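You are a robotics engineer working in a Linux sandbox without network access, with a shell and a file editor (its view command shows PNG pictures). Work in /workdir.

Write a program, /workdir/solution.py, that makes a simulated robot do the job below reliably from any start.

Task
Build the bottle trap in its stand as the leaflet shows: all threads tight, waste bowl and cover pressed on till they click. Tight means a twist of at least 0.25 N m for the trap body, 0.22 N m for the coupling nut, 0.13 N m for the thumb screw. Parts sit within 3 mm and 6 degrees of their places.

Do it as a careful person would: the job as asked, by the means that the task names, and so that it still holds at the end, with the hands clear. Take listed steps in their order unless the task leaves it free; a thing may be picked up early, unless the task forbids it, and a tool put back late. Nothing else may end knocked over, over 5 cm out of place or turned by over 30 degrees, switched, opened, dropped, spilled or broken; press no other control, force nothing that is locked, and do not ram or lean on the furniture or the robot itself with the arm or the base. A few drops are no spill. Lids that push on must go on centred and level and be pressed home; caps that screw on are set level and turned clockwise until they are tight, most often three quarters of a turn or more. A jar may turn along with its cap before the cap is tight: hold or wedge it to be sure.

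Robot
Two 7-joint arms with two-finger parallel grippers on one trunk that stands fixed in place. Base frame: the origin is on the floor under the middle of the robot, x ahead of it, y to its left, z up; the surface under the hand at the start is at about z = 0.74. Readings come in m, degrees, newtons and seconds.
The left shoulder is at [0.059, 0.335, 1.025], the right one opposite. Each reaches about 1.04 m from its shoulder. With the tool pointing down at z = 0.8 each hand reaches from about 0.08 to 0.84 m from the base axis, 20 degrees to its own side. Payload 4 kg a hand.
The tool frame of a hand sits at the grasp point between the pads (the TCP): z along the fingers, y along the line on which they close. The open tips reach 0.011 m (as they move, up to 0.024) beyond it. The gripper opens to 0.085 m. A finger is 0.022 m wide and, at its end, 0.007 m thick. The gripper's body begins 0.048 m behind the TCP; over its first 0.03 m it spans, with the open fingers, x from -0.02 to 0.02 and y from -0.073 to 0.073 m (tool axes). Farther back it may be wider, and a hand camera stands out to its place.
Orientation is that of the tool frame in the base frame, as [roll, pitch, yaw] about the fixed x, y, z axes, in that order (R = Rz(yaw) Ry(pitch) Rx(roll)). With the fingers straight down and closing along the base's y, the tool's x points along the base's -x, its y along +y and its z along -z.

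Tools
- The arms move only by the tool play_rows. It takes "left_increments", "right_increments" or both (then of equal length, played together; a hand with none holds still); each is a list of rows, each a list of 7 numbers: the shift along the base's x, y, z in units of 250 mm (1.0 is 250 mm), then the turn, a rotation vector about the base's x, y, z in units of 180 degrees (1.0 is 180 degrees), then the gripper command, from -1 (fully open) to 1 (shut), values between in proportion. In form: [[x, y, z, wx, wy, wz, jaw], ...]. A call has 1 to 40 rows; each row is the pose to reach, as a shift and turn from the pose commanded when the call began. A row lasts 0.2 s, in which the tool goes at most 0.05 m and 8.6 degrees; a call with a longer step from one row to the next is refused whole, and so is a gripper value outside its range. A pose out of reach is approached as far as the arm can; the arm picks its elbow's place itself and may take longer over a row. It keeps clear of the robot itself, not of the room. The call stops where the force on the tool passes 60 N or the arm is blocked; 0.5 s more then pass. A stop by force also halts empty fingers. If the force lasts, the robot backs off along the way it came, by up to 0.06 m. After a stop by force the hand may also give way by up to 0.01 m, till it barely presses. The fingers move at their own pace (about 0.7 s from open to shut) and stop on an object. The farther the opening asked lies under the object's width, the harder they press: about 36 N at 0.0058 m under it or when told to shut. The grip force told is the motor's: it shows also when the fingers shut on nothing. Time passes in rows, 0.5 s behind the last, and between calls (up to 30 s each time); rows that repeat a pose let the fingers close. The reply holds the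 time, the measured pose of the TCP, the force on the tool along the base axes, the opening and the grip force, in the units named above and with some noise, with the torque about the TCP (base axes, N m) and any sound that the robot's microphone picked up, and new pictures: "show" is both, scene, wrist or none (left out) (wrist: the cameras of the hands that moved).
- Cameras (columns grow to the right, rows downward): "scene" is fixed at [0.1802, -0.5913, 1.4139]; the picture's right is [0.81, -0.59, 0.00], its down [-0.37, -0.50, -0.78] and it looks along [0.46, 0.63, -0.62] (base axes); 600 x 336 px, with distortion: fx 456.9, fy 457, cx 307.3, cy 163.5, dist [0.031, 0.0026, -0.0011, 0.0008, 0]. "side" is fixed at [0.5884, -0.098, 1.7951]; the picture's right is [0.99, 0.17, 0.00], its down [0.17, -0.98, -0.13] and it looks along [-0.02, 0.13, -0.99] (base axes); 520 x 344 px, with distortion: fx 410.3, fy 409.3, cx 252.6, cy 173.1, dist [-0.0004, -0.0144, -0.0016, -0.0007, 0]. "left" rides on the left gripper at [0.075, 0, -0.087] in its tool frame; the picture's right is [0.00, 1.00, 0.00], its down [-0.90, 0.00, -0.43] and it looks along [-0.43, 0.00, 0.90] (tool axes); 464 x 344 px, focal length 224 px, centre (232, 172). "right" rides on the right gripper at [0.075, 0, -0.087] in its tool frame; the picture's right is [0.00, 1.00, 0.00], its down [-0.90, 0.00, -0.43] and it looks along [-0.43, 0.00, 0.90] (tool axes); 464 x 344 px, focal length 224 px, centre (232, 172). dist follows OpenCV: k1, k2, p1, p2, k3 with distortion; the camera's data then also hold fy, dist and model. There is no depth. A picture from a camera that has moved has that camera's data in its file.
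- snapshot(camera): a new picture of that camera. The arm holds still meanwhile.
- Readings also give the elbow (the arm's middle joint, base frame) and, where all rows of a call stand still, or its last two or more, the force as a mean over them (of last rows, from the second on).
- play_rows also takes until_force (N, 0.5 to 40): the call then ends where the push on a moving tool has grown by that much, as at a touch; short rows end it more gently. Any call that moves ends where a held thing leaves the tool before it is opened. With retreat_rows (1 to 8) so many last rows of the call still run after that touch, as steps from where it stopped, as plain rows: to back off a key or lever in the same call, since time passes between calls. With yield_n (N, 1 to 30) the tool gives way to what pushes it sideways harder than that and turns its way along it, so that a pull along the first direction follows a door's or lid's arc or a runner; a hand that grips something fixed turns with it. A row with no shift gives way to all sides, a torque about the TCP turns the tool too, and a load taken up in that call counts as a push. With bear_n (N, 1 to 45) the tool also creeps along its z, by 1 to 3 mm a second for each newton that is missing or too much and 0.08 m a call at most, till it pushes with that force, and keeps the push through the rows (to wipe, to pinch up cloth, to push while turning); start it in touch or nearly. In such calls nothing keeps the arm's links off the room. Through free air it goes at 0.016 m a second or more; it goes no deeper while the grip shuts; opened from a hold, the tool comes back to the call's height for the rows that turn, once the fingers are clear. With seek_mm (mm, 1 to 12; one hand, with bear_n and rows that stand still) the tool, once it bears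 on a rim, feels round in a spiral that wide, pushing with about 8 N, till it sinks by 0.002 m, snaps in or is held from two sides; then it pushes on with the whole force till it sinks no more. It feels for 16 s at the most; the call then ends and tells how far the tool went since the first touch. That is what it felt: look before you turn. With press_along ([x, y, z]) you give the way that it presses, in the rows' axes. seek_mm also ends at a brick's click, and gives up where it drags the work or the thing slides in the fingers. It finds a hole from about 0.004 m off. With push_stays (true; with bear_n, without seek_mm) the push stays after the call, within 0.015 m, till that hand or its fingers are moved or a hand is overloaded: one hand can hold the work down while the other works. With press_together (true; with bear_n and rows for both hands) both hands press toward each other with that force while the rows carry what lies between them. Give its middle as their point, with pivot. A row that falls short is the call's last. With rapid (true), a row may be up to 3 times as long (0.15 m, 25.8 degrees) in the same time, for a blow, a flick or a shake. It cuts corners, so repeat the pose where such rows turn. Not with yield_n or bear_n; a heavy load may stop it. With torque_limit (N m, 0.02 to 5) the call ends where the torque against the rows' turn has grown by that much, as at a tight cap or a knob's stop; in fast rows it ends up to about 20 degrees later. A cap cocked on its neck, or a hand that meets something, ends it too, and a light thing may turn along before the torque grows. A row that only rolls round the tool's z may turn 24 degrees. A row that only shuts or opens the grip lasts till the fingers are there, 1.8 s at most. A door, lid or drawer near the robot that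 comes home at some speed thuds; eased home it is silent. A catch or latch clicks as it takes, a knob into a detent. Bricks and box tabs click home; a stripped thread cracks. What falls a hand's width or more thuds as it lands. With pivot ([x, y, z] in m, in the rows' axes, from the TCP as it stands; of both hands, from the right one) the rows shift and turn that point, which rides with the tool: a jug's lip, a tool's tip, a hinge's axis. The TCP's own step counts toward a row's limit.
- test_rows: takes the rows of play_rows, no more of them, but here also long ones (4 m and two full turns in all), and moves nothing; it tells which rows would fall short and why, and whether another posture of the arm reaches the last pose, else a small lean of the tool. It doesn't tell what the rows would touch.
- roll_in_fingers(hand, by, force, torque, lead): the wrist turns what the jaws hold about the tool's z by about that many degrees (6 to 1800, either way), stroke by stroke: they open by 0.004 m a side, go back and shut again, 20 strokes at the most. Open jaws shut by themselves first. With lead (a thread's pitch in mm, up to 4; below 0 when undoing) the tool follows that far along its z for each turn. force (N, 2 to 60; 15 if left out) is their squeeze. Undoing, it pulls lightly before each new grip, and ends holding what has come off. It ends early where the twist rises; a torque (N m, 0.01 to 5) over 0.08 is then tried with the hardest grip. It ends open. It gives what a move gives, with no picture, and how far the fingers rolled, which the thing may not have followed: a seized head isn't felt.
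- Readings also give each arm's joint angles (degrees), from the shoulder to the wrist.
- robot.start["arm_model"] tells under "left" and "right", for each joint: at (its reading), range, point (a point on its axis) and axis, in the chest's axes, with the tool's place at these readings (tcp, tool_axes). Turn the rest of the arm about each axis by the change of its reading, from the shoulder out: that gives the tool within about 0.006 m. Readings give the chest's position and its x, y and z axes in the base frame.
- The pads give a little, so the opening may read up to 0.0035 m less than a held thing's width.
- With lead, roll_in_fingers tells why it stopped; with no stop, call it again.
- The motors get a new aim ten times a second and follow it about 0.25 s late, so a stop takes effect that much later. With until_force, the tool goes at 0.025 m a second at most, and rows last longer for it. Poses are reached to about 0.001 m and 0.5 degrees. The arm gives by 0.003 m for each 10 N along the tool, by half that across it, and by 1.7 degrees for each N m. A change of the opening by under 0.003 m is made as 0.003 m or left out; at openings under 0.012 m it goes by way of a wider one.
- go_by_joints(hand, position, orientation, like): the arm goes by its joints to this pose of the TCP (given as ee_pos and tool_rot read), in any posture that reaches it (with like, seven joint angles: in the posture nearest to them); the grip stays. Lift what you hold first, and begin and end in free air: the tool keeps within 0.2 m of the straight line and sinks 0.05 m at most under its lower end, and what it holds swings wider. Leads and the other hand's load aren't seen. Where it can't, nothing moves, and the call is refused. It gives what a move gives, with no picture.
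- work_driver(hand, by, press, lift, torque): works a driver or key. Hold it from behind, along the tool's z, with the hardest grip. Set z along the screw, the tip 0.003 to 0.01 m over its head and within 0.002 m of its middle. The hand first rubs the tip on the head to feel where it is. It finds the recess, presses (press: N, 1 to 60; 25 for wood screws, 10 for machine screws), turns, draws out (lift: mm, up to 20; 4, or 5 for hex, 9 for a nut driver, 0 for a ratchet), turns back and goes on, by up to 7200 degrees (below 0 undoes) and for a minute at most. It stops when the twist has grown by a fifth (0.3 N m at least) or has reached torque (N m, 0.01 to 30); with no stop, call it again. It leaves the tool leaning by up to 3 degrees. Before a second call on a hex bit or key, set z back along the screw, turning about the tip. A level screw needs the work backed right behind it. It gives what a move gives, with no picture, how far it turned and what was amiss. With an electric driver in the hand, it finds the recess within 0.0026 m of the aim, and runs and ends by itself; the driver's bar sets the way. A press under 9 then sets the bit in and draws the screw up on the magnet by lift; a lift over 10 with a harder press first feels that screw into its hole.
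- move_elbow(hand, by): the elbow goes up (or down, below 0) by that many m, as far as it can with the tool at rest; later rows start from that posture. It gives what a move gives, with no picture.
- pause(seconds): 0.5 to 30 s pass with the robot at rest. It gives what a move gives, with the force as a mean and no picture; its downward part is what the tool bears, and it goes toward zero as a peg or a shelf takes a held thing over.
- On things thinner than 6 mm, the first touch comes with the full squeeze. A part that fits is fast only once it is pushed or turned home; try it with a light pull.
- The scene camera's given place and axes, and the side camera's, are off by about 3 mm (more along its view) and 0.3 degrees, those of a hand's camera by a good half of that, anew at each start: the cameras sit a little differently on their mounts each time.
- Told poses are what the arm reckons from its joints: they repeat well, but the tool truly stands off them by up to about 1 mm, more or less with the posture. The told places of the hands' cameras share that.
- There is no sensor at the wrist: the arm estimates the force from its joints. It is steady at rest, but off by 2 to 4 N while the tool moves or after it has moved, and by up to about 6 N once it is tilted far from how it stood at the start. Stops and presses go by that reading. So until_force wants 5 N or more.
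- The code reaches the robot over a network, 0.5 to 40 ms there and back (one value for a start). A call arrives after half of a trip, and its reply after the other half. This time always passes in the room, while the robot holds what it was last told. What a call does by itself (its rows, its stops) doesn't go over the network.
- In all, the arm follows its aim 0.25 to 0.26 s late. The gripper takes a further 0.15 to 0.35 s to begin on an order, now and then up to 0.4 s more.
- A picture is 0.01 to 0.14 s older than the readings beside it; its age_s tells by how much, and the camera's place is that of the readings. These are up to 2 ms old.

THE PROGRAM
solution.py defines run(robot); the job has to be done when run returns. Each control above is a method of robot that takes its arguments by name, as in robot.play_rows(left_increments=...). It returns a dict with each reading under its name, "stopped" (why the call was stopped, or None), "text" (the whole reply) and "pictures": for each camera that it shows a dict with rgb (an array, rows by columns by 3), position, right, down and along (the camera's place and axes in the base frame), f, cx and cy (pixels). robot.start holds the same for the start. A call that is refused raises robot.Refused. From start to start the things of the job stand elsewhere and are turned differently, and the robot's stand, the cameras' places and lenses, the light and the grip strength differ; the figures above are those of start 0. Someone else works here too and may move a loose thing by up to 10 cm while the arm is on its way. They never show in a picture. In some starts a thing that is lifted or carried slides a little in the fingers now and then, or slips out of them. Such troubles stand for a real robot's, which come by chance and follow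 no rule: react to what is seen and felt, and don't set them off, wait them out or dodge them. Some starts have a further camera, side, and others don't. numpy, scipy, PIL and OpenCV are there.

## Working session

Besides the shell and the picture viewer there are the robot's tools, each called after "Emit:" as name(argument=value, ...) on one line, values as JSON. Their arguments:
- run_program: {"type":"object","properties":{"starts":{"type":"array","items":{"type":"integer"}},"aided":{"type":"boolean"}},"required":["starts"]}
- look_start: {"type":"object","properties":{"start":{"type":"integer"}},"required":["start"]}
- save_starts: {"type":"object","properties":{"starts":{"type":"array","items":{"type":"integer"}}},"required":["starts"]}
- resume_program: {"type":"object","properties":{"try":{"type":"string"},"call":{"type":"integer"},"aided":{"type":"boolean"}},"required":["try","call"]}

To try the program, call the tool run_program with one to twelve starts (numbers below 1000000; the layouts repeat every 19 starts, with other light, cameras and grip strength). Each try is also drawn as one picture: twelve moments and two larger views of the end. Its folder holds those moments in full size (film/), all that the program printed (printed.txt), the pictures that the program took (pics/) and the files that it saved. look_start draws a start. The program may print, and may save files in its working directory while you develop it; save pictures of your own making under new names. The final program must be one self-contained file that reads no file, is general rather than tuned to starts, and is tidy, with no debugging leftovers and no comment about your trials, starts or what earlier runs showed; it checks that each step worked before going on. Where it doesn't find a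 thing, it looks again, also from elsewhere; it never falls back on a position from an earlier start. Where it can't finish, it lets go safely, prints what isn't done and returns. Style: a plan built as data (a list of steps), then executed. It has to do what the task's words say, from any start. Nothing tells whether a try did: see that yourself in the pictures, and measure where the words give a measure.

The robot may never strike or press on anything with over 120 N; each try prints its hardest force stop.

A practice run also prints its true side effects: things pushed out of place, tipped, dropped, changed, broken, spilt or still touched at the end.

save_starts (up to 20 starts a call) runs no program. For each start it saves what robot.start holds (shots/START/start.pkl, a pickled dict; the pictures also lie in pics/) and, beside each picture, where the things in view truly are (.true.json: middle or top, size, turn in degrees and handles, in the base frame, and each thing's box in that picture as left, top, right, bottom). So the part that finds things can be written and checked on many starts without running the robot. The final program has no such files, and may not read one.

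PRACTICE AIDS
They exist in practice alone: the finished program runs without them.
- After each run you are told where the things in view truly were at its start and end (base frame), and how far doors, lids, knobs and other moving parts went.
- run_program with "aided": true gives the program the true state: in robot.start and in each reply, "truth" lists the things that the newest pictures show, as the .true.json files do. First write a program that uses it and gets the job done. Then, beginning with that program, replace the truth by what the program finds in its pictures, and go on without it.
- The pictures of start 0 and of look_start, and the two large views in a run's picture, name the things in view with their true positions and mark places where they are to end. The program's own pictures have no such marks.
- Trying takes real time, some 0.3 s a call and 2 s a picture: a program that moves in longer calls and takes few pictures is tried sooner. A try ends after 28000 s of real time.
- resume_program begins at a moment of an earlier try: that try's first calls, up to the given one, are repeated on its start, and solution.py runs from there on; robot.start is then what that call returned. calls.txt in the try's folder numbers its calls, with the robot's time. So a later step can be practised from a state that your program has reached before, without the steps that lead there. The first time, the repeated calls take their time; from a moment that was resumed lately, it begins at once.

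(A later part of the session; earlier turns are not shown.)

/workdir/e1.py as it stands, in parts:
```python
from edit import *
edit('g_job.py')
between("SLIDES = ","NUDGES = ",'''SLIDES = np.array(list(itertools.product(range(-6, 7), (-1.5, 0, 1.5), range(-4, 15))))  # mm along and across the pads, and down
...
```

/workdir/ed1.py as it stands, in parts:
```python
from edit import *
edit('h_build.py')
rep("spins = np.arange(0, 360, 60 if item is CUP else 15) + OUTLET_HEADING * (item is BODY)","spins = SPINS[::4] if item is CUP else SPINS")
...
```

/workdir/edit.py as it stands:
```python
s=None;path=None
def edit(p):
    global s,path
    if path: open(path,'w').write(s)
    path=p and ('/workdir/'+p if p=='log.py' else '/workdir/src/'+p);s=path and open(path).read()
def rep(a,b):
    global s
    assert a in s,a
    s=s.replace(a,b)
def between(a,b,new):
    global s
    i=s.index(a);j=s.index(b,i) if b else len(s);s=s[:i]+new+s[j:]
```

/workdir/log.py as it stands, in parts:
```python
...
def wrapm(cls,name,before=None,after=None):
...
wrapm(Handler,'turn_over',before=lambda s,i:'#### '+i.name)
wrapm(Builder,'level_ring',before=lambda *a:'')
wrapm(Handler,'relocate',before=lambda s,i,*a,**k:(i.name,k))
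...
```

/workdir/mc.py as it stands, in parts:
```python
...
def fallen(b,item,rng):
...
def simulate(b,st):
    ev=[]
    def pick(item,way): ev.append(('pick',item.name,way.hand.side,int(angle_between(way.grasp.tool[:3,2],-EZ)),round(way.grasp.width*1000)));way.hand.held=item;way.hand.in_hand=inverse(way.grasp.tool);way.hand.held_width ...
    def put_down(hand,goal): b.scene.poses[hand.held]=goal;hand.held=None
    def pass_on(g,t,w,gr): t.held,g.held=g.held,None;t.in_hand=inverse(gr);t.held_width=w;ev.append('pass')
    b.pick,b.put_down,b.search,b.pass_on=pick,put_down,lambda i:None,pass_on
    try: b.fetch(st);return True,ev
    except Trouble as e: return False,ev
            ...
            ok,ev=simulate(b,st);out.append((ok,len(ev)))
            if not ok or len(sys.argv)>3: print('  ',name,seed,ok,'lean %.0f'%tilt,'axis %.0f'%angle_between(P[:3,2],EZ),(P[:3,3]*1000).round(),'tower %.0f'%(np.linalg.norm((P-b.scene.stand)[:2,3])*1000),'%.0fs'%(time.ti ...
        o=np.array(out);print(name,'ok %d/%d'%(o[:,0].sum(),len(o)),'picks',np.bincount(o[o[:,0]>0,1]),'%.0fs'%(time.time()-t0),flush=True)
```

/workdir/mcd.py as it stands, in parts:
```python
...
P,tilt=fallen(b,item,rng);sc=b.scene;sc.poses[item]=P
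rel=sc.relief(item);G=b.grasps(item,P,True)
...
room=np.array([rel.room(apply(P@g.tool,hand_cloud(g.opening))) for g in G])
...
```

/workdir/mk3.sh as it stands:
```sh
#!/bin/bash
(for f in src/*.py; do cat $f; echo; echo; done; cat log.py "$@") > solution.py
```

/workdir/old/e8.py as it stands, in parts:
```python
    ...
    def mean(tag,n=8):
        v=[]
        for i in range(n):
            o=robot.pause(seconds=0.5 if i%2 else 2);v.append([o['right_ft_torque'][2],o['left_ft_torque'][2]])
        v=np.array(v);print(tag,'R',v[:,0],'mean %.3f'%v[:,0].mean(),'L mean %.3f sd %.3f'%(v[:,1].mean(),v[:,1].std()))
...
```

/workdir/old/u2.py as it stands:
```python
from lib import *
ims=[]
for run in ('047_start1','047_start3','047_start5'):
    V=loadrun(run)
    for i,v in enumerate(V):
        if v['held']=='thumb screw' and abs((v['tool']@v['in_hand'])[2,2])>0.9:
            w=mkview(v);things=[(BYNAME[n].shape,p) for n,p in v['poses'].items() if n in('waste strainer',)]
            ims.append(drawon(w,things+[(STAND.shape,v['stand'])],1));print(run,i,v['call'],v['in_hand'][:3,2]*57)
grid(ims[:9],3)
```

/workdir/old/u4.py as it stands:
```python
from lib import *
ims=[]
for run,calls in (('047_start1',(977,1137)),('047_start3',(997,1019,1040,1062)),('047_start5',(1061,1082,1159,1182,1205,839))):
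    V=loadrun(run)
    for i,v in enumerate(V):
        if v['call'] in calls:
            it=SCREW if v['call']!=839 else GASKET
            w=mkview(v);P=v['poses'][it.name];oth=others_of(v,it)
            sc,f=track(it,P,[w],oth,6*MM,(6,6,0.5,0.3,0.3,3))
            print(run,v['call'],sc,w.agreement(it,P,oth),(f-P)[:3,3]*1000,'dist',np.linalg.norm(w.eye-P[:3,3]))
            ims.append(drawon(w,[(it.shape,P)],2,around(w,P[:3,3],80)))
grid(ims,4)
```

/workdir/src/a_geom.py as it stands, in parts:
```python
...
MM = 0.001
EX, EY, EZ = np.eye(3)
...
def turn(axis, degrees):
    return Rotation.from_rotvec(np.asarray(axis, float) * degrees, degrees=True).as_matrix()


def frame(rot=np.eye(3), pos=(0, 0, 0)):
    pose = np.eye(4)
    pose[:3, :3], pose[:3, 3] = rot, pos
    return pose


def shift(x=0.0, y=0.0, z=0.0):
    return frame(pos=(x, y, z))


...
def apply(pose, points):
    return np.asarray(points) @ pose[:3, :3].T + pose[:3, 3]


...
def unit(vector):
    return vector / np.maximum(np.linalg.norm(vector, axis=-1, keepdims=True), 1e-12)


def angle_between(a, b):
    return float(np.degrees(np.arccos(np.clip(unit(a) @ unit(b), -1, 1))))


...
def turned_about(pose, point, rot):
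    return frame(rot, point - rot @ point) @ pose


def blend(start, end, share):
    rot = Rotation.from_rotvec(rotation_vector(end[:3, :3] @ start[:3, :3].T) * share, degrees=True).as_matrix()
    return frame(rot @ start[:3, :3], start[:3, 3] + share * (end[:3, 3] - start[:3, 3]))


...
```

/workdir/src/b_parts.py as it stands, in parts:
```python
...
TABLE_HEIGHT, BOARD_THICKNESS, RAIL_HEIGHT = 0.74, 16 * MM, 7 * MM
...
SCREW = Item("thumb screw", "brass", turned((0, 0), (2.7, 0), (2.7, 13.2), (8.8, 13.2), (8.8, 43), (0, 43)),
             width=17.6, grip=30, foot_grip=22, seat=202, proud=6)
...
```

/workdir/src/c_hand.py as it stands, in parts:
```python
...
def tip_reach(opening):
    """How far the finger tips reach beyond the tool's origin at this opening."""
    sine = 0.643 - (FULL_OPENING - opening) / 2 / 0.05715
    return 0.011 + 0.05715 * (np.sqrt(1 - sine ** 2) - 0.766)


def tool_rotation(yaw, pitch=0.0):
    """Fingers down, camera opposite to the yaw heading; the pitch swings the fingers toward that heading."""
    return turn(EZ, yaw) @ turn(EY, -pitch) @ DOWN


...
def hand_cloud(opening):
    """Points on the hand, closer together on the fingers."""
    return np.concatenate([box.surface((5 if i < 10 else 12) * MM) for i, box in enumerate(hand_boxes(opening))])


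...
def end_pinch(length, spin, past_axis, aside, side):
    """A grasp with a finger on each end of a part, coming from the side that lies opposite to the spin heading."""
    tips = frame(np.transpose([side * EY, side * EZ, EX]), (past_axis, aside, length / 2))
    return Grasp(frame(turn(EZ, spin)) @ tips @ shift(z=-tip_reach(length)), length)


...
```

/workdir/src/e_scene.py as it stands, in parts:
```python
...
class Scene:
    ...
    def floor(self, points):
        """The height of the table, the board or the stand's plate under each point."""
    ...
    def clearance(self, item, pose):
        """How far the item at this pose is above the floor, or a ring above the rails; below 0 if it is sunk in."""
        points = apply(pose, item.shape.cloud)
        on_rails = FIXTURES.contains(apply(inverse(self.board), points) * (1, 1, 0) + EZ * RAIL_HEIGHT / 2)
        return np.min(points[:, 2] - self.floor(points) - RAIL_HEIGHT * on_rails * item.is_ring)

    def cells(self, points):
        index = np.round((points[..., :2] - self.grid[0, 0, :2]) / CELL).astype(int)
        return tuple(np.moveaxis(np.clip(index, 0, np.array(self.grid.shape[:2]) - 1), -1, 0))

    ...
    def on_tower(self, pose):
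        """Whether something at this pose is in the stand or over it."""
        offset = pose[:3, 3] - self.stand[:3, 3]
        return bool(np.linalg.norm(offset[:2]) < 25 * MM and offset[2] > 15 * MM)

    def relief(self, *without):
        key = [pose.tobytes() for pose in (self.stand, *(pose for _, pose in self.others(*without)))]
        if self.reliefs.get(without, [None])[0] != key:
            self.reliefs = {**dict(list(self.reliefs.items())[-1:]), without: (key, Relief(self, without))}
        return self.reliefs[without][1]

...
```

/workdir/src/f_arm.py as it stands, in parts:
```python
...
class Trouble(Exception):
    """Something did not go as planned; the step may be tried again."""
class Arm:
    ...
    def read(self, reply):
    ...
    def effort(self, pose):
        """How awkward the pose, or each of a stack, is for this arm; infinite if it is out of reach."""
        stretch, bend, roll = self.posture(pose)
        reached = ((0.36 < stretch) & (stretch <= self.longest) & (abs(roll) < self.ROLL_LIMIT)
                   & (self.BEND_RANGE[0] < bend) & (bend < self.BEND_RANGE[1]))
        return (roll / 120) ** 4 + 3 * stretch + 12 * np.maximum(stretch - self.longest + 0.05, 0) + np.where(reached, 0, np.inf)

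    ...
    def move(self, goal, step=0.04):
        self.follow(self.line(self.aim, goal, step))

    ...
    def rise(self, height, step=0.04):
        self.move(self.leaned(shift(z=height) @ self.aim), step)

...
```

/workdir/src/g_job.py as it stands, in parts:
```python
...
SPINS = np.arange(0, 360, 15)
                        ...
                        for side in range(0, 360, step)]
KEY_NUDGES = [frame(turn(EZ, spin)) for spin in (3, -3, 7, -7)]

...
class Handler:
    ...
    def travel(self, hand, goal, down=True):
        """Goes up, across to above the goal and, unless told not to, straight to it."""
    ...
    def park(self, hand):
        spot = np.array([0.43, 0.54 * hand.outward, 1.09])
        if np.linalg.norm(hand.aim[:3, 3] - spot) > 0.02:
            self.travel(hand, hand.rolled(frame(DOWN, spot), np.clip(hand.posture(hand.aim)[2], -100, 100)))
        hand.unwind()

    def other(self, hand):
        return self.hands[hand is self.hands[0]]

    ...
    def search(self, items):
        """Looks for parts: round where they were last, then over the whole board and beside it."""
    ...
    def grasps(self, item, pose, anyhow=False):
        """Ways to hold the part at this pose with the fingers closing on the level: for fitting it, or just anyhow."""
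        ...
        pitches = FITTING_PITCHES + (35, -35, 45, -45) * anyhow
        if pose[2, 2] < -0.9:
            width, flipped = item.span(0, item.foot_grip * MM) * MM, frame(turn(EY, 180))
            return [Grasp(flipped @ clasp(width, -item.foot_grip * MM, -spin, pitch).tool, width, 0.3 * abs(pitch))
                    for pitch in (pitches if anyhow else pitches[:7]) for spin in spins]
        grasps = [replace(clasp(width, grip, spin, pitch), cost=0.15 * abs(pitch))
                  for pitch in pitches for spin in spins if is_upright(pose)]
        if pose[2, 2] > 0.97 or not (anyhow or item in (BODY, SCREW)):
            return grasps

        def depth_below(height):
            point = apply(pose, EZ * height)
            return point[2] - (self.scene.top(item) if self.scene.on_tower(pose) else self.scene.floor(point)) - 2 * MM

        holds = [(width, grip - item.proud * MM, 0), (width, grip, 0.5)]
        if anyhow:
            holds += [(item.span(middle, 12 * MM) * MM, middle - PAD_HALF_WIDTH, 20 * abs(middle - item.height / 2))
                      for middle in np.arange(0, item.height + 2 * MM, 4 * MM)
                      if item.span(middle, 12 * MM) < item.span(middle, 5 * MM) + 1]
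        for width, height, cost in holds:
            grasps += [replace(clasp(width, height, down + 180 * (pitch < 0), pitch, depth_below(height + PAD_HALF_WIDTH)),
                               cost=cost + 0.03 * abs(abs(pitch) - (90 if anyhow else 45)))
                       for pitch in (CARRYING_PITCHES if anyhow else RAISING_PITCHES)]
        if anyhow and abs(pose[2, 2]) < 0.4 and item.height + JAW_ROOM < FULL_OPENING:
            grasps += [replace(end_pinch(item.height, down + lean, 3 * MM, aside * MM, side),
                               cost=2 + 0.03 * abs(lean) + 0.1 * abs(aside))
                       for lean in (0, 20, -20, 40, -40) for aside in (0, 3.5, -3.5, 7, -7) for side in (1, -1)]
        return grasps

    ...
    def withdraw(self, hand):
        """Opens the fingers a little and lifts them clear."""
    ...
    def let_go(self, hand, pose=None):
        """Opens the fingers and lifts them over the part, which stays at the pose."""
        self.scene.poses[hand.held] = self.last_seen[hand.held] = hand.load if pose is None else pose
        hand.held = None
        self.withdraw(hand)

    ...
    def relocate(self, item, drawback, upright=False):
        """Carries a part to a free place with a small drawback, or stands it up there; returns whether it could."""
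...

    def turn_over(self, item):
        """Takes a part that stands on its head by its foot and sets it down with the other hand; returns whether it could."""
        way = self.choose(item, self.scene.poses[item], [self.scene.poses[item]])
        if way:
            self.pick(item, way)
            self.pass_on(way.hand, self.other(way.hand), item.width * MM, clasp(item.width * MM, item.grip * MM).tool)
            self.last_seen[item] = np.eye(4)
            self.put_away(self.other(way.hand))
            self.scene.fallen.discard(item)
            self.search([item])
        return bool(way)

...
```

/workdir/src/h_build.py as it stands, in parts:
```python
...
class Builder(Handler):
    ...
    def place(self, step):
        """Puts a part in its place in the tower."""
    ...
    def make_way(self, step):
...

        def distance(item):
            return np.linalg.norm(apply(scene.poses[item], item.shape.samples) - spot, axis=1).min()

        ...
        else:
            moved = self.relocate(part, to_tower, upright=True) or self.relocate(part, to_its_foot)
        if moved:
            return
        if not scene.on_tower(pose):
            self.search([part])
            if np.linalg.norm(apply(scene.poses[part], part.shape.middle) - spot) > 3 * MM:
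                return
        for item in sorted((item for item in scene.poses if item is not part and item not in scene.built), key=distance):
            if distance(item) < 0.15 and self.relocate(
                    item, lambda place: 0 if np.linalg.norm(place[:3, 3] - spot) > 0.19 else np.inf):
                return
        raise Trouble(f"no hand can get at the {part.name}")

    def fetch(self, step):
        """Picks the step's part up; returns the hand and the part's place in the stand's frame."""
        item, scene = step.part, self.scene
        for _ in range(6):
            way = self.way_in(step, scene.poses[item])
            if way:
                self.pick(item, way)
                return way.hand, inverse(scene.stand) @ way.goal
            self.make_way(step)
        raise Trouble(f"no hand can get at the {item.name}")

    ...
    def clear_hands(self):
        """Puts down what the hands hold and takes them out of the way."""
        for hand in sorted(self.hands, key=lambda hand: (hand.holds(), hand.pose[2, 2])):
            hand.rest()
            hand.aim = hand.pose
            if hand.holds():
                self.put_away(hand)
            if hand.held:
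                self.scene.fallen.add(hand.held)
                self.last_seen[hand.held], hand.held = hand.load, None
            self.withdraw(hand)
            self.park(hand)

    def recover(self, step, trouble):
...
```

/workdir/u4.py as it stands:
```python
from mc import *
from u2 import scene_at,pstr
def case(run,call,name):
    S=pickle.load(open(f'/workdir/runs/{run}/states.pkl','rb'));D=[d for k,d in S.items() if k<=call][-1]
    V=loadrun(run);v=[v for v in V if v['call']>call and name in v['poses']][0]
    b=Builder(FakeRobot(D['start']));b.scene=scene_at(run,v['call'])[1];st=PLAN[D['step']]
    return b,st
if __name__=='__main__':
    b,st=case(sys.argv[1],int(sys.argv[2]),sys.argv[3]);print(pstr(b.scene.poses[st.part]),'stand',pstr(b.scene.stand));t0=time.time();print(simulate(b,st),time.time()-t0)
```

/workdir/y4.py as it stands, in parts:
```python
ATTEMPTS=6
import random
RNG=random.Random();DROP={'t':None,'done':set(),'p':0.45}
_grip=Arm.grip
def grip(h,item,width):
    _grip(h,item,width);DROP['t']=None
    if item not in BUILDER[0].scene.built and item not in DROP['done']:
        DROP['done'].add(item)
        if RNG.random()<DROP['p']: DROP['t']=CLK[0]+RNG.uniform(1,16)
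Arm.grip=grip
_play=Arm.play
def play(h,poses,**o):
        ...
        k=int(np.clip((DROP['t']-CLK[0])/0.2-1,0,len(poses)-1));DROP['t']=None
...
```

```bash
cd /workdir; cat mcd.py | head -30; cat > u5.py <<'E'
from u4 import *
import collections
def why(b,item,anyhow=True):
    sc=b.scene;P=sc.poses[item];rel=sc.relief(item);c=collections.Counter()
    for g in b.grasps(item,P,anyhow):
        T=P@g.tool;pts=apply(T,hand_cloud(g.opening));e=min(h.effort(T) for h in b.hands)
        d=rel.heights[2][rel.cells(pts)]-pts[:,2];k=d.argmax()
        print('w%.0f'%(g.width*1e3),'z',T[:3,2].round(2),'y',T[:3,1].round(1),'eff %.1f'%e,'room',rel.room(pts),'worst %.1f'%(d[k]*1e3),(pts[k]*1e3).round()) if e<99 and (g.width>0.04 or item is not SCREW) else 0
if __name__=='__main__':
    b,st=case(sys.argv[1],int(sys.argv[2]),sys.argv[3]);why(b,st.part)
E
python u5.py 060_start16 1239 'thumb screw' | head -50
```

```text
from mc import *
name,seed=sys.argv[1],int(sys.argv[2])
rng=np.random.default_rng(seed);b,st=load_state(RUNS[seed%len(RUNS)],name);item=st.part
P,tilt=fallen(b,item,rng);sc=b.scene;sc.poses[item]=P
rel=sc.relief(item);G=b.grasps(item,P,True)
eff=np.array([[h.effort(P@g.tool) for h in b.hands] for g in G]).min(1)
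room=np.array([rel.room(apply(P@g.tool,hand_cloud(g.opening))) for g in G])
selfc=np.array([item.shape.contains(apply(g.tool,hand_cloud(g.width+JAW_ROOM/2))).any() for g in G])
print(len(G),'reach',np.isfinite(eff).sum(),'room',(room>0).sum(),'free of self',(~selfc).sum(),'all',(np.isfinite(eff)&(room>0)&~selfc).sum(),'reach&room',(np.isfinite(eff)&(room>0)).sum())
H=np.maximum(hmap(sc,item),sc.backdrop);im=cv2.applyColorMap(np.uint8(np.clip((H-0.73)/0.1,0,1)**0.6*255),cv2.COLORMAP_VIRIDIS)
im[sc.cells(apply(P,item.shape.cloud))]=(0,0,255)
c=np.array(sc.cells(P[:3,3]));im=im[max(c[0]-70,0):c[0]+70,max(c[1]-70,0):c[1]+70][::-1,::-1]
cv2.imwrite(f'v/m{sys.argv[3]}.png',cv2.resize(im,None,fx=2.5,fy=2.5,interpolation=cv2.INTER_NEAREST))
w43 z [-0.  0. -1.] y [-1.   0.1  0. ] eff 2.2 room 0.0 worst -0.3 [588. -62. 763.]
w43 z [-0.  0. -1.] y [ 1.  -0.1 -0. ] eff 1.9 room 0.0 worst 120.5 [620.  45. 865.]
w43 z [-0.  0. -1.] y [-1.   0.1  0. ] eff 2.2 room 0.0 worst 0.7 [600.  -0. 865.]
w43 z [-0.  0. -1.] y [ 1.  -0.1 -0. ] eff 1.9 room 0.0 worst 120.5 [608.  24. 865.]
w43 z [-0.  0. -1.] y [-1.   0.1  0. ] eff 2.2 room 0.0 worst -0.3 [581. -58. 763.]
w43 z [-0.  0. -1.] y [ 1.  -0.1 -0. ] eff 1.9 room 0.0 worst 120.5 [620.  48. 865.]
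w43 z [-0.  0. -1.] y [-1.   0.1  0. ] eff 2.2 room 0.0 worst -0.3 [581. -59. 763.]
w43 z [-0.  0. -1.] y [ 1.  -0.1 -0. ] eff 1.9 room 0.0 worst 120.5 [608.  30. 865.]
w43 z [-0.  0. -1.] y [-1.   0.1  0. ] eff 2.1 room 0.0 worst 70.0 [578. -23. 805.]
w43 z [-0.  0. -1.] y [ 1.  -0.1 -0. ] eff 1.9 room 0.0 worst 120.5 [620.  52. 865.]
w43 z [-0.03 -0.34 -0.94] y [-1.   0.1  0. ] eff 2.1 room 0.0 worst 145.3 [613.  33. 840.]
w43 z [-0.03 -0.34 -0.94] y [ 1.  -0.1 -0. ] eff 2.2 room 0.0 worst 160.0 [612.  74. 825.]
w43 z [-0.03 -0.34 -0.94] y [-1.   0.1  0. ] eff 2.1 room 0.0 worst 144.1 [603.  31. 841.]
w43 z [-0.03 -0.34 -0.94] y [ 1.  -0.1 -0. ] eff 2.2 room 0.0 worst 158.8 [612.  71. 827.]
w43 z [-0.03 -0.34 -0.94] y [-1.   0.1  0. ] eff 2.1 room 0.0 worst 146.5 [614.  36. 839.]
w43 z [-0.03 -0.34 -0.94] y [ 1.  -0.1 -0. ] eff 2.3 room 0.0 worst 161.2 [603.  78. 824.]
w43 z [-0.03 -0.34 -0.94] y [-1.   0.1  0. ] eff 2.1 room 0.0 worst 142.9 [603.  27. 843.]
w43 z [-0.03 -0.34 -0.94] y [ 1.  -0.1 -0. ] eff 2.2 room 0.0 worst 157.6 [612.  67. 828.]
w43 z [-0.03 -0.34 -0.94] y [-1.   0.1  0. ] eff 2.1 room 0.0 worst 147.7 [614.  40. 838.]
w43 z [-0.03 -0.34 -0.94] y [ 1.  -0.1 -0. ] eff 2.3 room 0.0 worst 162.4 [603.  81. 823.]
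w43 z [ 0.03  0.34 -0.94] y [-1.   0.1  0. ] eff 2.1 room 0.0 worst 3.4 [581. -60. 760.]
w43 z [ 0.03  0.34 -0.94] y [ 1.  -0.1 -0. ] eff 2.0 room 0.0 worst 3.4 [581. -60. 760.]
w43 z [ 0.03  0.34 -0.94] y [-1.   0.1  0. ] eff 2.1 room 0.0 worst 4.6 [581. -63. 759.]
w43 z [ 0.03  0.34 -0.94] y [ 1.  -0.1 -0. ] eff 2.0 room 0.0 worst 4.6 [581. -63. 759.]
w43 z [ 0.03  0.34 -0.94] y [-1.   0.1  0. ] eff 2.1 room 0.0 worst 2.2 [641. -62. 761.]
w43 z [ 0.03  0.34 -0.94] y [ 1.  -0.1 -0. ] eff 2.0 room 0.0 worst 2.2 [641. -62. 761.]
w43 z [ 0.03  0.34 -0.94] y [-1.   0.1  0. ] eff 2.1 room 0.0 worst 5.8 [580. -67. 757.]
w43 z [ 0.03  0.34 -0.94] y [ 1.  -0.1 -0. ] eff 2.0 room 0.0 worst 5.8 [580. -67. 757.]
w43 z [ 0.03  0.34 -0.94] y [-1.   0.1  0. ] eff 2.1 room 0.0 worst 6.0 [584. -33. 770.]
w43 z [ 0.03  0.34 -0.94] y [ 1.  -0.1 -0. ] eff 2.0 room 0.0 worst 6.0 [584. -33. 770.]
w43 z [-0.06 -0.64 -0.77] y [-1.   0.1  0. ] eff 2.6 room 0.0 worst 179.3 [615.  54. 806.]
w43 z [-0.06 -0.64 -0.77] y [ 1.  -0.1 -0. ] eff 1.9 room 0.0 worst 201.1 [603.  81. 784.]
w43 z [-0.06 -0.64 -0.77] y [-1.   0.1  0. ] eff 2.6 room 0.0 worst 177.0 [615.  51. 808.]
w43 z [-0.06 -0.64 -0.77] y [ 1.  -0.1 -0. ] eff 1.9 room 0.0 worst 198.9 [603.  78. 787.]
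w43 z [-0.06 -0.64 -0.77] y [-1.   0.1  0. ] eff 2.6 room 0.0 worst 181.5 [616.  56. 804.]
w43 z [-0.06 -0.64 -0.77] y [ 1.  -0.1 -0. ] eff 1.9 room 0.0 worst 197.6 [603.  77. 788.]
w43 z [-0.06 -0.64 -0.77] y [-1.   0.1  0. ] eff 2.6 room 0.0 worst 174.8 [615.  48. 811.]
w43 z [-0.06 -0.64 -0.77] y [ 1.  -0.1 -0. ] eff 1.9 room 0.0 worst 202.4 [603.  82. 783.]
w43 z [-0.06 -0.64 -0.77] y [-1.   0.1  0. ] eff 2.6 room 0.0 worst 183.8 [616.  59. 802.]
w43 z [-0.06 -0.64 -0.77] y [ 1.  -0.1 -0. ] eff 1.9 room 0.0 worst 199.8 [603.  79. 786.]
w43 z [ 0.06  0.64 -0.77] y [-1.   0.1  0. ] eff 1.7 room 0.0 worst 6.5 [581. -58. 757.]
w43 z [ 0.06  0.64 -0.77] y [ 1.  -0.1 -0. ] eff 2.8 room 0.0 worst 6.5 [581. -58. 757.]
w43 z [ 0.06  0.64 -0.77] y [-1.   0.1  0. ] eff 1.7 room 0.0 worst 8.7 [581. -60. 754.]
w43 z [ 0.06  0.64 -0.77] y [ 1.  -0.1 -0. ] eff 2.8 room 0.0 worst 8.7 [581. -60. 754.]
w43 z [ 0.06  0.64 -0.77] y [-1.   0.1  0. ] eff 1.7 room 0.0 worst 4.2 [648. -61. 759.]
w43 z [ 0.06  0.64 -0.77] y [ 1.  -0.1 -0. ] eff 2.7 room 0.0 worst 4.2 [648. -61. 759.]
w43 z [ 0.06  0.64 -0.77] y [-1.   0.1  0. ] eff 1.7 room 0.0 worst 11.0 [581. -63. 752.]
w43 z [ 0.06  0.64 -0.77] y [ 1.  -0.1 -0. ] eff 2.8 room 0.0 worst 11.0 [581. -63. 752.]
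w43 z [ 0.06  0.64 -0.77] y [-1.   0.1  0. ] eff 1.7 room 0.0 worst 2.0 [641. -58. 761.]
w43 z [ 0.06  0.64 -0.77] y [ 1.  -0.1 -0. ] eff 2.7 room 0.0 worst 2.0 [641. -58. 761.]
```

```bash
cd /workdir; cat > ed2.py <<'E'
from edit import *
edit('g_job.py')
between('''            grasps += [replace(end_pinch(''','''        return grasps

    def choose''','''            ways = itertools.product((0, 8, -8, 20, -20, 40, -40), (3, -0.5), (0, 3.5, -3.5, 7, -7), (1, -1))
            grasps += [replace(end_pinch(item.height, down + lean, past_axis * MM, aside * MM, side),
                               cost=3 + 0.03 * abs(lean) - 0.3 * past_axis + 0.1 * abs(aside))
                       for lean, past_axis, aside, side in ways]
''')
rep('''    def turn_over(self, item):''','''    def shove(self, item):
        """Pushes a part toward free room with the shut fingers; returns whether there was a way to."""
        scene, fist, options = self.scene, hand_cloud(0.0), []
        points = apply(scene.poses[item], item.shape.cloud)
        with_it, without_it, middle = scene.relief(), scene.relief(item), points.mean(0)
        for along in (turn(EZ, spin)[:, 0] for spin in SPINS):
            goal = middle + SHOVE * along
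            if scene.floor(goal + 0.03 * along) < scene.floor(middle) - 0.018 - 0.01 * (scene.floor(middle) > scene.board[2, 3]):
                continue
            if not all(without_it.room(points + share * SHOVE * along + RAIL_HEIGHT * EZ) for share in (0.5, 1)):
                continue
            behind = middle + (np.min((points - middle) @ along) - 18 * MM) * along
            for share, yaw, pitch in itertools.product((0.3, 0.55, 0.8), SPINS[::3], (0, 20, -20, 40, -40)):
                tips = (*behind[:2], points[:, 2].min() + share * np.ptp(points[:, 2]))
                start = frame(tool_rotation(yaw, pitch), tips) @ shift(z=-tip_reach(0.0))
                path = np.array([shift(*length * along) @ start for length in np.linspace(0, SHOVE + 10 * MM, 4)])
                cost = 3 * share + 0.03 * abs(pitch) - 60 * np.linalg.norm((goal - scene.stand[:3, 3])[:2])
                options += [(cost + hand.effort(path).max(), hand, path) for hand in self.hands]
        for cost, hand, path in sorted(options, key=lambda option: option[0]):
            if cost < np.inf and with_it.room(apply(path[0], fist)) and all(without_it.room(apply(pose, fist)) for pose in path):
                self.park(self.other(hand))
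                hand.opening = 0.0
                self.travel(hand, shift(z=np.ptp(points[:, 2]) + 0.02) @ path[0])
                if not hand.feel(path[0], step=4 * MM):
                    hand.feel(path[-1], 12, 4 * MM)
                hand.move(blend(hand.pose, path[0], 0.2))
                hand.rise(item.shape.reach * 2)
                self.search([item])
                return True
        return False

    def turn_over(self, item):''')
rep('''            goal = middle + SHOVE * along
            if scene.floor(goal + 0.03 * along) < scene.floor(middle) - 0.018 - 0.01 * (scene.floor(middle) > scene.board[2, 3]):
                continue
            if not all(without_it.room(points + share * SHOVE * along + RAIL_HEIGHT * EZ) for share in (0.5, 1)):
                continue
''','''            goal = middle + SHOVE * along
            off_the_edge = scene.floor(goal + 0.02 * along) < scene.board[2, 3] - MM and along[0] < 0.3
            if off_the_edge or not all(without_it.room(points + share * SHOVE * along + 0.01 * EZ) for share in (0.5, 1)):
                continue
''')
rep('''KEY_NUDGES =''','''SHOVE = 45 * MM
KEY_NUDGES =''')
edit('h_build.py')
between('''        for item in sorted((item for item in scene.poses if item is not part''','''    def fetch(''','''        neighbours = sorted((item for item in scene.poses if item not in (part, *scene.built) and distance(item) < 0.15), key=distance)
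        if not (part in scene.fallen and self.shove(part) or any(self.relocate(item, out_of_the_way) for item in neighbours)
                or self.shove(part)):
            raise Trouble(f"no hand can get at the {part.name}")

''')
rep('''        def distance(item):''','''        def out_of_the_way(place):
            return 0 if np.linalg.norm(place[:3, 3] - spot) > 0.19 else np.inf

        def distance(item):''')
rep('''            if hand.held:
                self.scene.fallen.add(hand.held)
                self.last_seen[hand.held], hand.held = hand.load, None
            self.withdraw(hand)
            self.park(hand)
''','''            lost = hand.held
            if lost:
                self.scene.fallen.add(lost)
                self.let_go(hand)
            self.withdraw(hand)
            self.park(hand)
            self.scene.poses.pop(lost, None)
''')
edit('g_job.py')
rep('''        scene, fist, options = self.scene, hand_cloud(0.0), []
''','''        scene, fist, options = self.scene, hand_cloud(0.0), []
        if scene.on_tower(scene.poses[item]):
            return False
''')
edit('log.py')
rep("wrapm(Builder,'level_ring'","wrapm(Handler,'shove',before=lambda s,i:'#### '+i.name,after=lambda r,s,i:'#### '+str(r))\nwrapm(Builder,'level_ring'")
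edit(None)
E
python ed2.py; pkill -f mc.py; python - <<'E'
s=open('/workdir/mc.py').read()
s=s.replace("    b.pick,b.put_down,","""    def travel(hand,goal,down=True):
        cur={}
        def feel(g,force=7,step=0):
            if force==12:
                it=st.part;d=(g-cur['p'])[:3,3];P=shift(*unit(d)*SHOVE)@b.scene.poses[it];P=shift(z=-b.scene.clearance(it,P))@P
                if abs(abs(P[2,2])-0.5)<0.45 and (it is SCREW or abs(P[2,2])>0.75):
                    P=turned_about(P,apply(P,it.shape.middle),turn(unit(np.cross(P[:3,2],EZ)),angle_between(P[:3,2],EZ)-(90 if it is SCREW else 0 if P[2,2]>0 else 180)));P=shift(z=-b.scene.clearance(it,P))@P
                b.scene.poses[it]=P;ev.append('shove')
            cur['p']=g
        hand.feel=feel;hand.move=hand.rise=lambda *a:None
    b.travel=travel;b.park=lambda h:None;b.scene.fallen.add(st.part)
    b.pick,b.put_down,""").replace("e[1] if e!='pass' else e","e if isinstance(e,str) else e[1]")
open('/workdir/mc.py','w').write(s)
E
python u4.py 060_start16 1239 'thumb screw';  (timeout 500 python mc.py nut,bowl 20 > /tmp/m1.txt 2>&1 &) ; timeout 500 python mc.py screw,strainer,cover 30 2>&1 | cut -c1-150; sleep 60; cat /tmp/m1.txt | cut -c1-150
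```

```text
[637. -55. 765.] yaw 85 tilt 90 stand [587.  52. 756.] yaw -0 tilt 0
(True, [('pick', 'thumb screw', 'right', 90, 43), ('pick', 'thumb screw', 'right', 50, 18)]) 1.0036320686340332
waste strainer ok 30/30 picks [ 0 20  1  8  1] 7s
   thumb screw 16 False lean 11 axis 79 [719. -58. 782.] tower 83 1s []
thumb screw ok 29/30 picks [ 0 11 14  4] 18s
   waste cover 10 False lean 0 axis 180 [681.  -8. 795.] tower 74 1s []
   waste cover 27 False lean 4 axis 4 [690. -78. 777.] tower 61 1s []
waste cover ok 22/24 picks [ 0 15  0  4  3] 11s
```

```bash
cd /workdir; cat /tmp/m1.txt | cut -c1-150; sed -i 's/RNG.uniform(1,16)/RNG.uniform(1,8.5)/; s/^ATTEMPTS=6/ATTEMPTS=7/' y4.py; ./mk3.sh y4.py; python -c "import solution" && rm -f log.txt
```

```text
(no output)
```

Emit:
run_program(starts=[31,32,33,35,36,37], aided=true)

```text
start 31: the program ran to its end; ended at 1749 s after 1194 calls; force stops 0; side effects: none; picture: runs/061_start31/film.png
truly, at the start (base frame, m): trap cup middle [0.462, 0.019, 0.785], turned -7.0 degrees; hair sieve middle [0.544, 0.178, 0.78], turned 141.0 degrees; cup seal middle [0.641, 0.131, 0.765], turned -90.0 degrees; dip pipe middle [0.546, 0.275, 0.819], turned 95.0 degrees; pipe washer middle [0.461, 0.221, 0.766], turned -90.0 degrees; slip ring middle [0.461, 0.306, 0.765], turned -90.0 degrees; waste gasket middle [0.551, -0.129, 0.765], turned -90.0 degrees; fibre washer middle [0.641, -0.129, 0.765], turned -90.0 degrees; waste strainer middle [0.459, -0.14, 0.765], turned -69.0 degrees; trap body middle [0.641, 0.241, 0.794], turned 90.0 degrees; coupling nut middle [0.577, 0.351, 0.77], turned 151.0 degrees; waste bowl middle [0.555, -0.309, 0.78], turned -48.0 degrees; thumb screw middle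 [0.461, -0.277, 0.765], turned -174.0 degrees; waste cover middle [0.676, -0.279, 0.765], turned -78.0 degrees; trap stand middle [0.586, 0.001, 0.773], turned -90.0 degrees; trap parts board middle [0.546, 0.001, 0.759], turned -90.0 degrees
truly, at the end (base frame, m): trap cup middle [0.587, 0.001, 0.805], turned -33.0 degrees; hair sieve middle [0.586, 0.001, 0.819], turned 167.0 degrees; cup seal middle [0.586, 0.001, 0.818], turned -136.0 degrees; dip pipe middle [0.587, 0.0, 0.888], turned 65.0 degrees; pipe washer middle [0.587, 0.001, 0.903], turned -118.0 degrees; slip ring middle [0.587, 0.001, 0.909], turned 142.0 degrees; waste gasket middle [0.551, -0.129, 0.765], turned -90.0 degrees; fibre washer middle [0.641, -0.129, 0.765], turned -90.0 degrees; waste strainer middle [0.459, -0.14, 0.765], turned -69.0 degrees; trap body middle [0.587, -0.019, 0.859], turned -89.0 degrees; coupling nut middle [0.587, 0.001, 0.901], turned 106.0 degrees; waste bowl middle [0.188, -0.011, 0.07], turned 69.0 degrees; thumb screw middle [0.461, -0.274, 0.765], turned 97.0 degrees; waste cover middle [0.676, -0.279, 0.765], turned -78.0 degrees; cup divider middle [0.593, 0.634, 0.806], turned -90.0 degrees; brown mailer left front ear middle [0.42, -0.561, 0.741], turned to -0.0 degrees (shut 90.0, open 0.0)
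truly, parts that move: brown mailer left inner wall turns from 90 (shut) to 0 (open) degrees: 0 at the start, 0 to 0 on the way, 0 at the end; brown mailer left wall top turns from 90 (shut) to 0 (open) degrees: 0 at the start, 0 to 0 on the way, 0 at the end; brown mailer left front ear turns from 90 (shut) to 0 (open) degrees: -0 at the start, -0 to -0 on the way, -0 at the end; brown mailer left outer wall turns from 90 (shut) to 0 (open) degrees: -0 at the start, -0 to -0 on the way, -0 at the end
Stopped: the fingers missed the waste bowl. Not done: place the waste bowl, press the waste bowl, place the waste gasket, place the fibre washer, place the waste strainer, place the thumb screw, wring the thumb screw, place the waste cover, press the waste cover

start 32: the program ran to its end; ended at 1681 s after 966 calls; force stops 0; side effects: st pipe on the floor; picture: runs/061_start32/film.png
truly, at the start (base frame, m): trap cup middle [0.535, 0.136, 0.785], turned -71.0 degrees; hair sieve middle [0.479, -0.103, 0.78], turned 95.0 degrees; cup seal middle [0.641, 0.131, 0.765], turned -90.0 degrees; dip pipe middle [0.539, 0.261, 0.819], turned -54.0 degrees; pipe washer middle [0.461, 0.221, 0.766], turned -90.0 degrees; slip ring middle [0.461, 0.306, 0.765], turned -90.0 degrees; waste gasket middle [0.551, -0.129, 0.765], turned -90.0 degrees; fibre washer middle [0.641, -0.129, 0.765], turned -90.0 degrees; waste strainer middle [0.461, -0.219, 0.765], turned -90.0 degrees; trap body middle [0.648, 0.246, 0.781], turned -43.0 degrees; coupling nut middle [0.459, 0.01, 0.77], turned -56.0 degrees; waste bowl middle [0.488, -0.313, 0.78], turned 171.0 degrees; thumb screw middle [0.632, -0.282, 0.765], turned -109.0 degrees; waste cover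 middle [0.641, -0.219, 0.765], turned -90.0 degrees; trap stand middle [0.586, 0.001, 0.773], turned -90.0 degrees; fudge box middle [0.596, -0.412, 0.749], turned -3.0 degrees
truly, at the end (base frame, m): trap cup middle [0.586, 0.002, 0.805], turned -93.0 degrees; hair sieve middle [0.586, 0.002, 0.819], turned 126.0 degrees; cup seal middle [0.586, 0.002, 0.818], turned -93.0 degrees; dip pipe middle [-0.118, -0.819, 0.019], turned -175.0 degrees; pipe washer middle [0.461, 0.221, 0.766], turned -90.0 degrees; slip ring middle [0.461, 0.306, 0.765], turned -90.0 degrees; waste gasket middle [0.551, -0.129, 0.765], turned -90.0 degrees; fibre washer middle [0.641, -0.129, 0.765], turned -90.0 degrees; waste strainer middle [0.461, -0.219, 0.765], turned -90.0 degrees; trap body middle [0.587, -0.018, 0.859], turned -86.0 degrees; coupling nut middle [0.459, 0.011, 0.77], turned -58.0 degrees; waste bowl middle [0.488, -0.313, 0.78], turned 171.0 degrees; thumb screw middle [0.635, -0.282, 0.765], turned -7.0 degrees; waste cover middle [0.641, -0.219, 0.765], turned -90.0 degrees; cup divider middle [0.593, 0.634, 0.806], turned -90.0 degrees; brown mailer left front ear middle [0.42, -0.561, 0.741], turned to -0.0 degrees (shut 90.0, open 0.0)
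truly, parts that move: brown mailer left inner wall turns from 90 (shut) to 0 (open) degrees: 0 at the start, 0 to 0 on the way, 0 at the end; brown mailer left wall top turns from 90 (shut) to 0 (open) degrees: 0 at the start, 0 to 0 on the way, 0 at the end; brown mailer left front ear turns from 90 (shut) to 0 (open) degrees: -0 at the start, -0 to -0 on the way, -0 at the end; brown mailer left outer wall turns from 90 (shut) to 0 (open) degrees: -0 at the start, -0 to -0 on the way, -0 at the end
Stopped: not to be seen: dip pipe. Not done: place the dip pipe, place the pipe washer, place the slip ring, place the coupling nut, screw the coupling nut, place the waste bowl, press the waste bowl, place the waste gasket, place the fibre washer, place the waste strainer, place the thumb screw, wring the thumb screw, place the waste cover, press the waste cover

start 33: the program ran to its end; ended at 1839 s after 1145 calls; force stops 0; side effects: st nut is still touched; picture: runs/061_start33/film.png
truly, at the start (base frame, m): trap cup middle [0.454, 0.097, 0.785], turned -19.0 degrees; hair sieve middle [0.551, 0.131, 0.78], turned -90.0 degrees; cup seal middle [0.641, 0.131, 0.765], turned -90.0 degrees; dip pipe middle [0.619, 0.227, 0.819], turned 167.0 degrees; pipe washer middle [0.461, 0.221, 0.766], turned -90.0 degrees; slip ring middle [0.461, 0.306, 0.765], turned -90.0 degrees; waste gasket middle [0.551, -0.129, 0.765], turned -90.0 degrees; fibre washer middle [0.641, -0.129, 0.765], turned -90.0 degrees; waste strainer middle [0.675, -0.225, 0.765], turned -99.0 degrees; trap body middle [0.682, 0.349, 0.777], turned 21.0 degrees; coupling nut middle [0.557, 0.347, 0.77], turned 91.0 degrees; waste bowl middle [0.461, -0.129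, 0.78], turned -90.0 degrees; thumb screw middle [0.492, -0.285, 0.765], turned -33.0 degrees; waste cover middle [0.559, -0.315, 0.765], turned 27.0 degrees; trap stand middle [0.586, 0.001, 0.773], turned -90.0 degrees; trap parts board middle [0.546, 0.001, 0.759], turned -90.0 degrees
truly, at the end (base frame, m): trap cup middle [0.587, 0.001, 0.805], turned -92.0 degrees; hair sieve middle [0.587, 0.001, 0.819], turned -93.0 degrees; cup seal middle [0.587, 0.0, 0.818], turned -94.0 degrees; dip pipe middle [0.587, 0.0, 0.888], turned 156.0 degrees; pipe washer middle [0.587, 0.001, 0.903], turned -87.0 degrees; slip ring middle [0.587, 0.0, 0.909], turned -61.0 degrees; waste gasket middle [0.551, -0.129, 0.765], turned -90.0 degrees; fibre washer middle [0.641, -0.129, 0.765], turned -90.0 degrees; waste strainer middle [0.675, -0.225, 0.765], turned -99.0 degrees; trap body middle [0.588, -0.019, 0.859], turned -86.0 degrees; coupling nut middle [0.13, 0.03, 0.154], turned -30.0 degrees; waste bowl middle [0.461, -0.129, 0.78], turned -90.0 degrees; thumb screw middle [0.494, -0.287, 0.765], turned -35.0 degrees; waste cover middle [0.559, -0.315, 0.765], turned 27.0 degrees; cup divider middle [0.593, 0.634, 0.806], turned -90.0 degrees; brown mailer left front ear middle [0.42, -0.561, 0.741], turned to -0.0 degrees (shut 90.0, open 0.0)
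truly, parts that move: brown mailer left inner wall turns from 90 (shut) to 0 (open) degrees: 0 at the start, 0 to 0 on the way, 0 at the end; brown mailer left wall top turns from 90 (shut) to 0 (open) degrees: 0 at the start, 0 to 0 on the way, 0 at the end; brown mailer left front ear turns from 90 (shut) to 0 (open) degrees: -0 at the start, -0 to -0 on the way, -0 at the end; brown mailer left outer wall turns from 90 (shut) to 0 (open) degrees: -0 at the start, -0 to -0 on the way, -0 at the end; brown mailer front wall turns from 90 (shut) to 0 (open) degrees: 0 at the start, 0 to 0 on the way, 0 at the end
Stopped: not to be seen: coupling nut. Not done: place the coupling nut, screw the coupling nut, place the waste bowl, press the waste bowl, place the waste gasket, place the fibre washer, place the waste strainer, place the thumb screw, wring the thumb screw, place the waste cover, press the waste cover

start 35: the program ran to its end; ended at 980 s after 609 calls; force stops 0; side effects: none; picture: runs/061_start35/film.png
truly, at the start (base frame, m): trap cup middle [0.461, 0.181, 0.785], turned -90.0 degrees; hair sieve middle [0.551, 0.181, 0.78], turned -90.0 degrees; cup seal middle [0.641, 0.181, 0.765], turned -90.0 degrees; dip pipe middle [0.632, 0.396, 0.819], turned 87.0 degrees; pipe washer middle [0.461, 0.271, 0.766], turned -90.0 degrees; slip ring middle [0.461, 0.356, 0.765], turned -90.0 degrees; waste gasket middle [0.551, -0.079, 0.765], turned -90.0 degrees; fibre washer middle [0.641, -0.079, 0.765], turned -90.0 degrees; waste strainer middle [0.458, 0.028, 0.765], turned -60.0 degrees; trap body middle [0.667, 0.309, 0.779], turned 4.0 degrees; coupling nut middle [0.571, 0.4, 0.77], turned -3.0 degrees; waste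 bowl middle [0.482, -0.252, 0.78], turned 30.0 degrees; thumb screw middle [0.458, -0.182, 0.765], turned 78.0 degrees; waste cover middle [0.678, -0.196, 0.765], turned 42.0 degrees; trap stand middle [0.586, 0.051, 0.773], turned -90.0 degrees; trap parts board middle [0.546, 0.051, 0.759], turned -90.0 degrees
truly, at the end (base frame, m): trap cup middle [0.586, 0.051, 0.805], turned -89.0 degrees; hair sieve middle [0.586, 0.051, 0.819], turned -108.0 degrees; cup seal middle [0.586, 0.12, 0.778], turned -99.0 degrees; dip pipe middle [0.632, 0.396, 0.819], turned 87.0 degrees; pipe washer middle [0.461, 0.271, 0.766], turned -90.0 degrees; slip ring middle [0.461, 0.356, 0.765], turned -90.0 degrees; waste gasket middle [0.551, -0.079, 0.765], turned -90.0 degrees; fibre washer middle [0.641, -0.079, 0.765], turned -90.0 degrees; waste strainer middle [0.458, 0.028, 0.765], turned -60.0 degrees; trap body middle [0.667, 0.309, 0.779], turned 4.0 degrees; coupling nut middle [0.571, 0.4, 0.77], turned -3.0 degrees; waste bowl middle [0.482, -0.252, 0.78], turned 30.0 degrees; thumb screw middle [0.459, -0.18, 0.765], turned 71.0 degrees; waste cover middle [0.678, -0.196, 0.765], turned 42.0 degrees; brown mailer left front ear middle [0.419, -0.511, 0.741], turned to -0.0 degrees (shut 90.0, open 0.0); cup divider middle [0.593, 0.684, 0.806], turned -90.0 degrees
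truly, parts that move: brown mailer left front ear turns from 90 (shut) to 0 (open) degrees: -0 at the start, -0 to -0 on the way, -0 at the end; brown mailer left wall top turns from 90 (shut) to 0 (open) degrees: 0 at the start, 0 to 0 on the way, 0 at the end; brown mailer front wall turns from 90 (shut) to 0 (open) degrees: 0 at the start, 0 to 0 on the way, 0 at the end; brown mailer left inner wall turns from 90 (shut) to 0 (open) degrees: 0 at the start, 0 to 0 on the way, 0 at the end; brown mailer left outer wall turns from 90 (shut) to 0 (open) degrees: -0 at the start, -0 to -0 on the way, -0 at the end
Stopped: not to be seen: cup seal. Not done: place the cup seal, place the trap body, screw the trap body, place the dip pipe, place the pipe washer, place the slip ring, place the coupling nut, screw the coupling nut, place the waste bowl, press the waste bowl, place the waste gasket, place the fibre washer, place the waste strainer, place the thumb screw, wring the thumb screw, place the waste cover, press the waste cover

start 36: the program did not end by itself; ended at 1423 s after 895 calls; force stops 0; side effects: none; picture: runs/061_start36/film.png
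truly, at the start (base frame, m): trap cup middle [0.461, 0.081, 0.785], turned -90.0 degrees; hair sieve middle [0.454, -0.027, 0.78], turned -120.0 degrees; cup seal middle [0.641, 0.081, 0.765], turned -90.0 degrees; dip pipe middle [0.551, 0.171, 0.819], turned -90.0 degrees; pipe washer middle [0.461, 0.171, 0.766], turned -90.0 degrees; slip ring middle [0.461, 0.256, 0.765], turned -90.0 degrees; waste gasket middle [0.551, -0.179, 0.765], turned -90.0 degrees; fibre washer middle [0.641, -0.179, 0.765], turned -90.0 degrees; waste strainer middle [0.461, -0.269, 0.765], turned -90.0 degrees; trap body middle [0.693, 0.248, 0.776], turned -43.0 degrees; coupling nut middle [0.563, 0.089, 0.77], turned -140.0 degrees; waste bowl middle [0.548, -0.264, 0.78], turned -31.0 degrees; thumb screw middle [0.6, -0.353, 0.765], turned -27.0 degrees; waste cover middle [0.67, -0.287, 0.765], turned 8.0 degrees; trap stand middle [0.586, -0.049, 0.773], turned -90.0 degrees; trap parts board middle [0.546, -0.049, 0.759], turned -90.0 degrees
truly, at the end (base frame, m): trap cup middle [0.586, -0.049, 0.805], turned -153.0 degrees; hair sieve middle [0.586, -0.05, 0.819], turned -124.0 degrees; cup seal middle [0.586, -0.049, 0.818], turned -85.0 degrees; dip pipe middle [0.586, -0.049, 0.888], turned -102.0 degrees; pipe washer middle [0.461, 0.171, 0.766], turned -90.0 degrees; slip ring middle [0.461, 0.256, 0.765], turned -90.0 degrees; waste gasket middle [0.551, -0.179, 0.765], turned -90.0 degrees; fibre washer middle [0.641, -0.179, 0.765], turned -90.0 degrees; waste strainer middle [0.461, -0.269, 0.765], turned -90.0 degrees; trap body middle [0.588, -0.069, 0.859], turned -86.0 degrees; coupling nut middle [0.555, 0.086, 0.77], turned -142.0 degrees; waste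 bowl middle [0.548, -0.264, 0.78], turned -31.0 degrees; thumb screw middle [0.602, -0.354, 0.765], turned -25.0 degrees; waste cover middle [0.67, -0.287, 0.765], turned 8.0 degrees; fudge box middle [0.596, -0.462, 0.749], turned -3.0 degrees; brown mailer left inner wall middle [0.508, -0.533, 0.741], turned to 0.0 degrees (shut 90.0, open 0.0)
truly, parts that move: brown mailer left inner wall turns from 90 (shut) to 0 (open) degrees: 0 at the start, 0 to 0 on the way, 0 at the end; brown mailer left wall top turns from 90 (shut) to 0 (open) degrees: 0 at the start, 0 to 0 on the way, 0 at the end; brown mailer left front ear turns from 90 (shut) to 0 (open) degrees: -0 at the start, -0 to -0 on the way, -0 at the end

start 37: the program ran to its end; ended at 1664 s after 997 calls; force stops 0; side effects: st pipe on the floor; picture: runs/061_start37/film.png
truly, at the start (base frame, m): trap cup middle [0.455, 0.065, 0.785], turned 151.0 degrees; hair sieve middle [0.537, 0.108, 0.78], turned 76.0 degrees; cup seal middle [0.641, 0.081, 0.765], turned -90.0 degrees; dip pipe middle [0.528, 0.193, 0.819], turned -95.0 degrees; pipe washer middle [0.461, 0.171, 0.766], turned -90.0 degrees; slip ring middle [0.461, 0.256, 0.765], turned -90.0 degrees; waste gasket middle [0.551, -0.179, 0.765], turned -90.0 degrees; fibre washer middle [0.641, -0.179, 0.765], turned -90.0 degrees; waste strainer middle [0.461, -0.269, 0.765], turned -90.0 degrees; trap body middle [0.64, 0.192, 0.781], turned -126.0 degrees; coupling nut middle [0.611, 0.299, 0.77], turned -55.0 degrees; waste bowl middle [0.452, -0.057, 0.78], turned 79.0 degrees; thumb screw middle [0.456, -0.2, 0.765], turned 23.0 degrees; waste cover middle [0.55, -0.327, 0.765], turned 69.0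 degrees; trap stand middle [0.586, -0.049, 0.773], turned -90.0 degrees; trap parts board middle [0.546, -0.049, 0.759], turned -90.0 degrees
truly, at the end (base frame, m): trap cup middle [0.586, -0.049, 0.805], turned 87.0 degrees; hair sieve middle [0.585, -0.049, 0.819], turned 90.0 degrees; cup seal middle [0.586, -0.049, 0.818], turned -96.0 degrees; dip pipe middle [0.388, -0.032, 0.019], turned 74.0 degrees; pipe washer middle [0.461, 0.171, 0.766], turned -90.0 degrees; slip ring middle [0.461, 0.256, 0.765], turned -90.0 degrees; waste gasket middle [0.551, -0.179, 0.765], turned -90.0 degrees; fibre washer middle [0.641, -0.179, 0.765], turned -90.0 degrees; waste strainer middle [0.461, -0.269, 0.765], turned -90.0 degrees; trap body middle [0.588, -0.069, 0.859], turned -86.0 degrees; coupling nut middle [0.611, 0.299, 0.77], turned -55.0 degrees; waste bowl middle [0.452, -0.057, 0.78], turned 79.0 degrees; thumb screw middle [0.456, -0.197, 0.765], turned 93.0 degrees; waste cover middle [0.55, -0.327, 0.765], turned 69.0 degrees; cup divider middle [0.593, 0.584, 0.806], turned -90.0 degrees; brown mailer left front ear middle [0.42, -0.611, 0.741], turned to -0.0 degrees (shut 90.0, open 0.0)
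truly, parts that move: brown mailer left inner wall turns from 90 (shut) to 0 (open) degrees: 0 at the start, 0 to 0 on the way, 0 at the end; brown mailer left wall top turns from 90 (shut) to 0 (open) degrees: 0 at the start, 0 to 0 on the way, 0 at the end; brown mailer left front ear turns from 90 (shut) to 0 (open) degrees: -0 at the start, -0 to -0 on the way, -0 at the end
Stopped: not to be seen: dip pipe. Not done: place the dip pipe, place the pipe washer, place the slip ring, place the coupling nut, screw the coupling nut, place the waste bowl, press the waste bowl, place the waste gasket, place the fibre washer, place the waste strainer, place the thumb screw, wring the thumb screw, place the waste cover, press the waste cover
```

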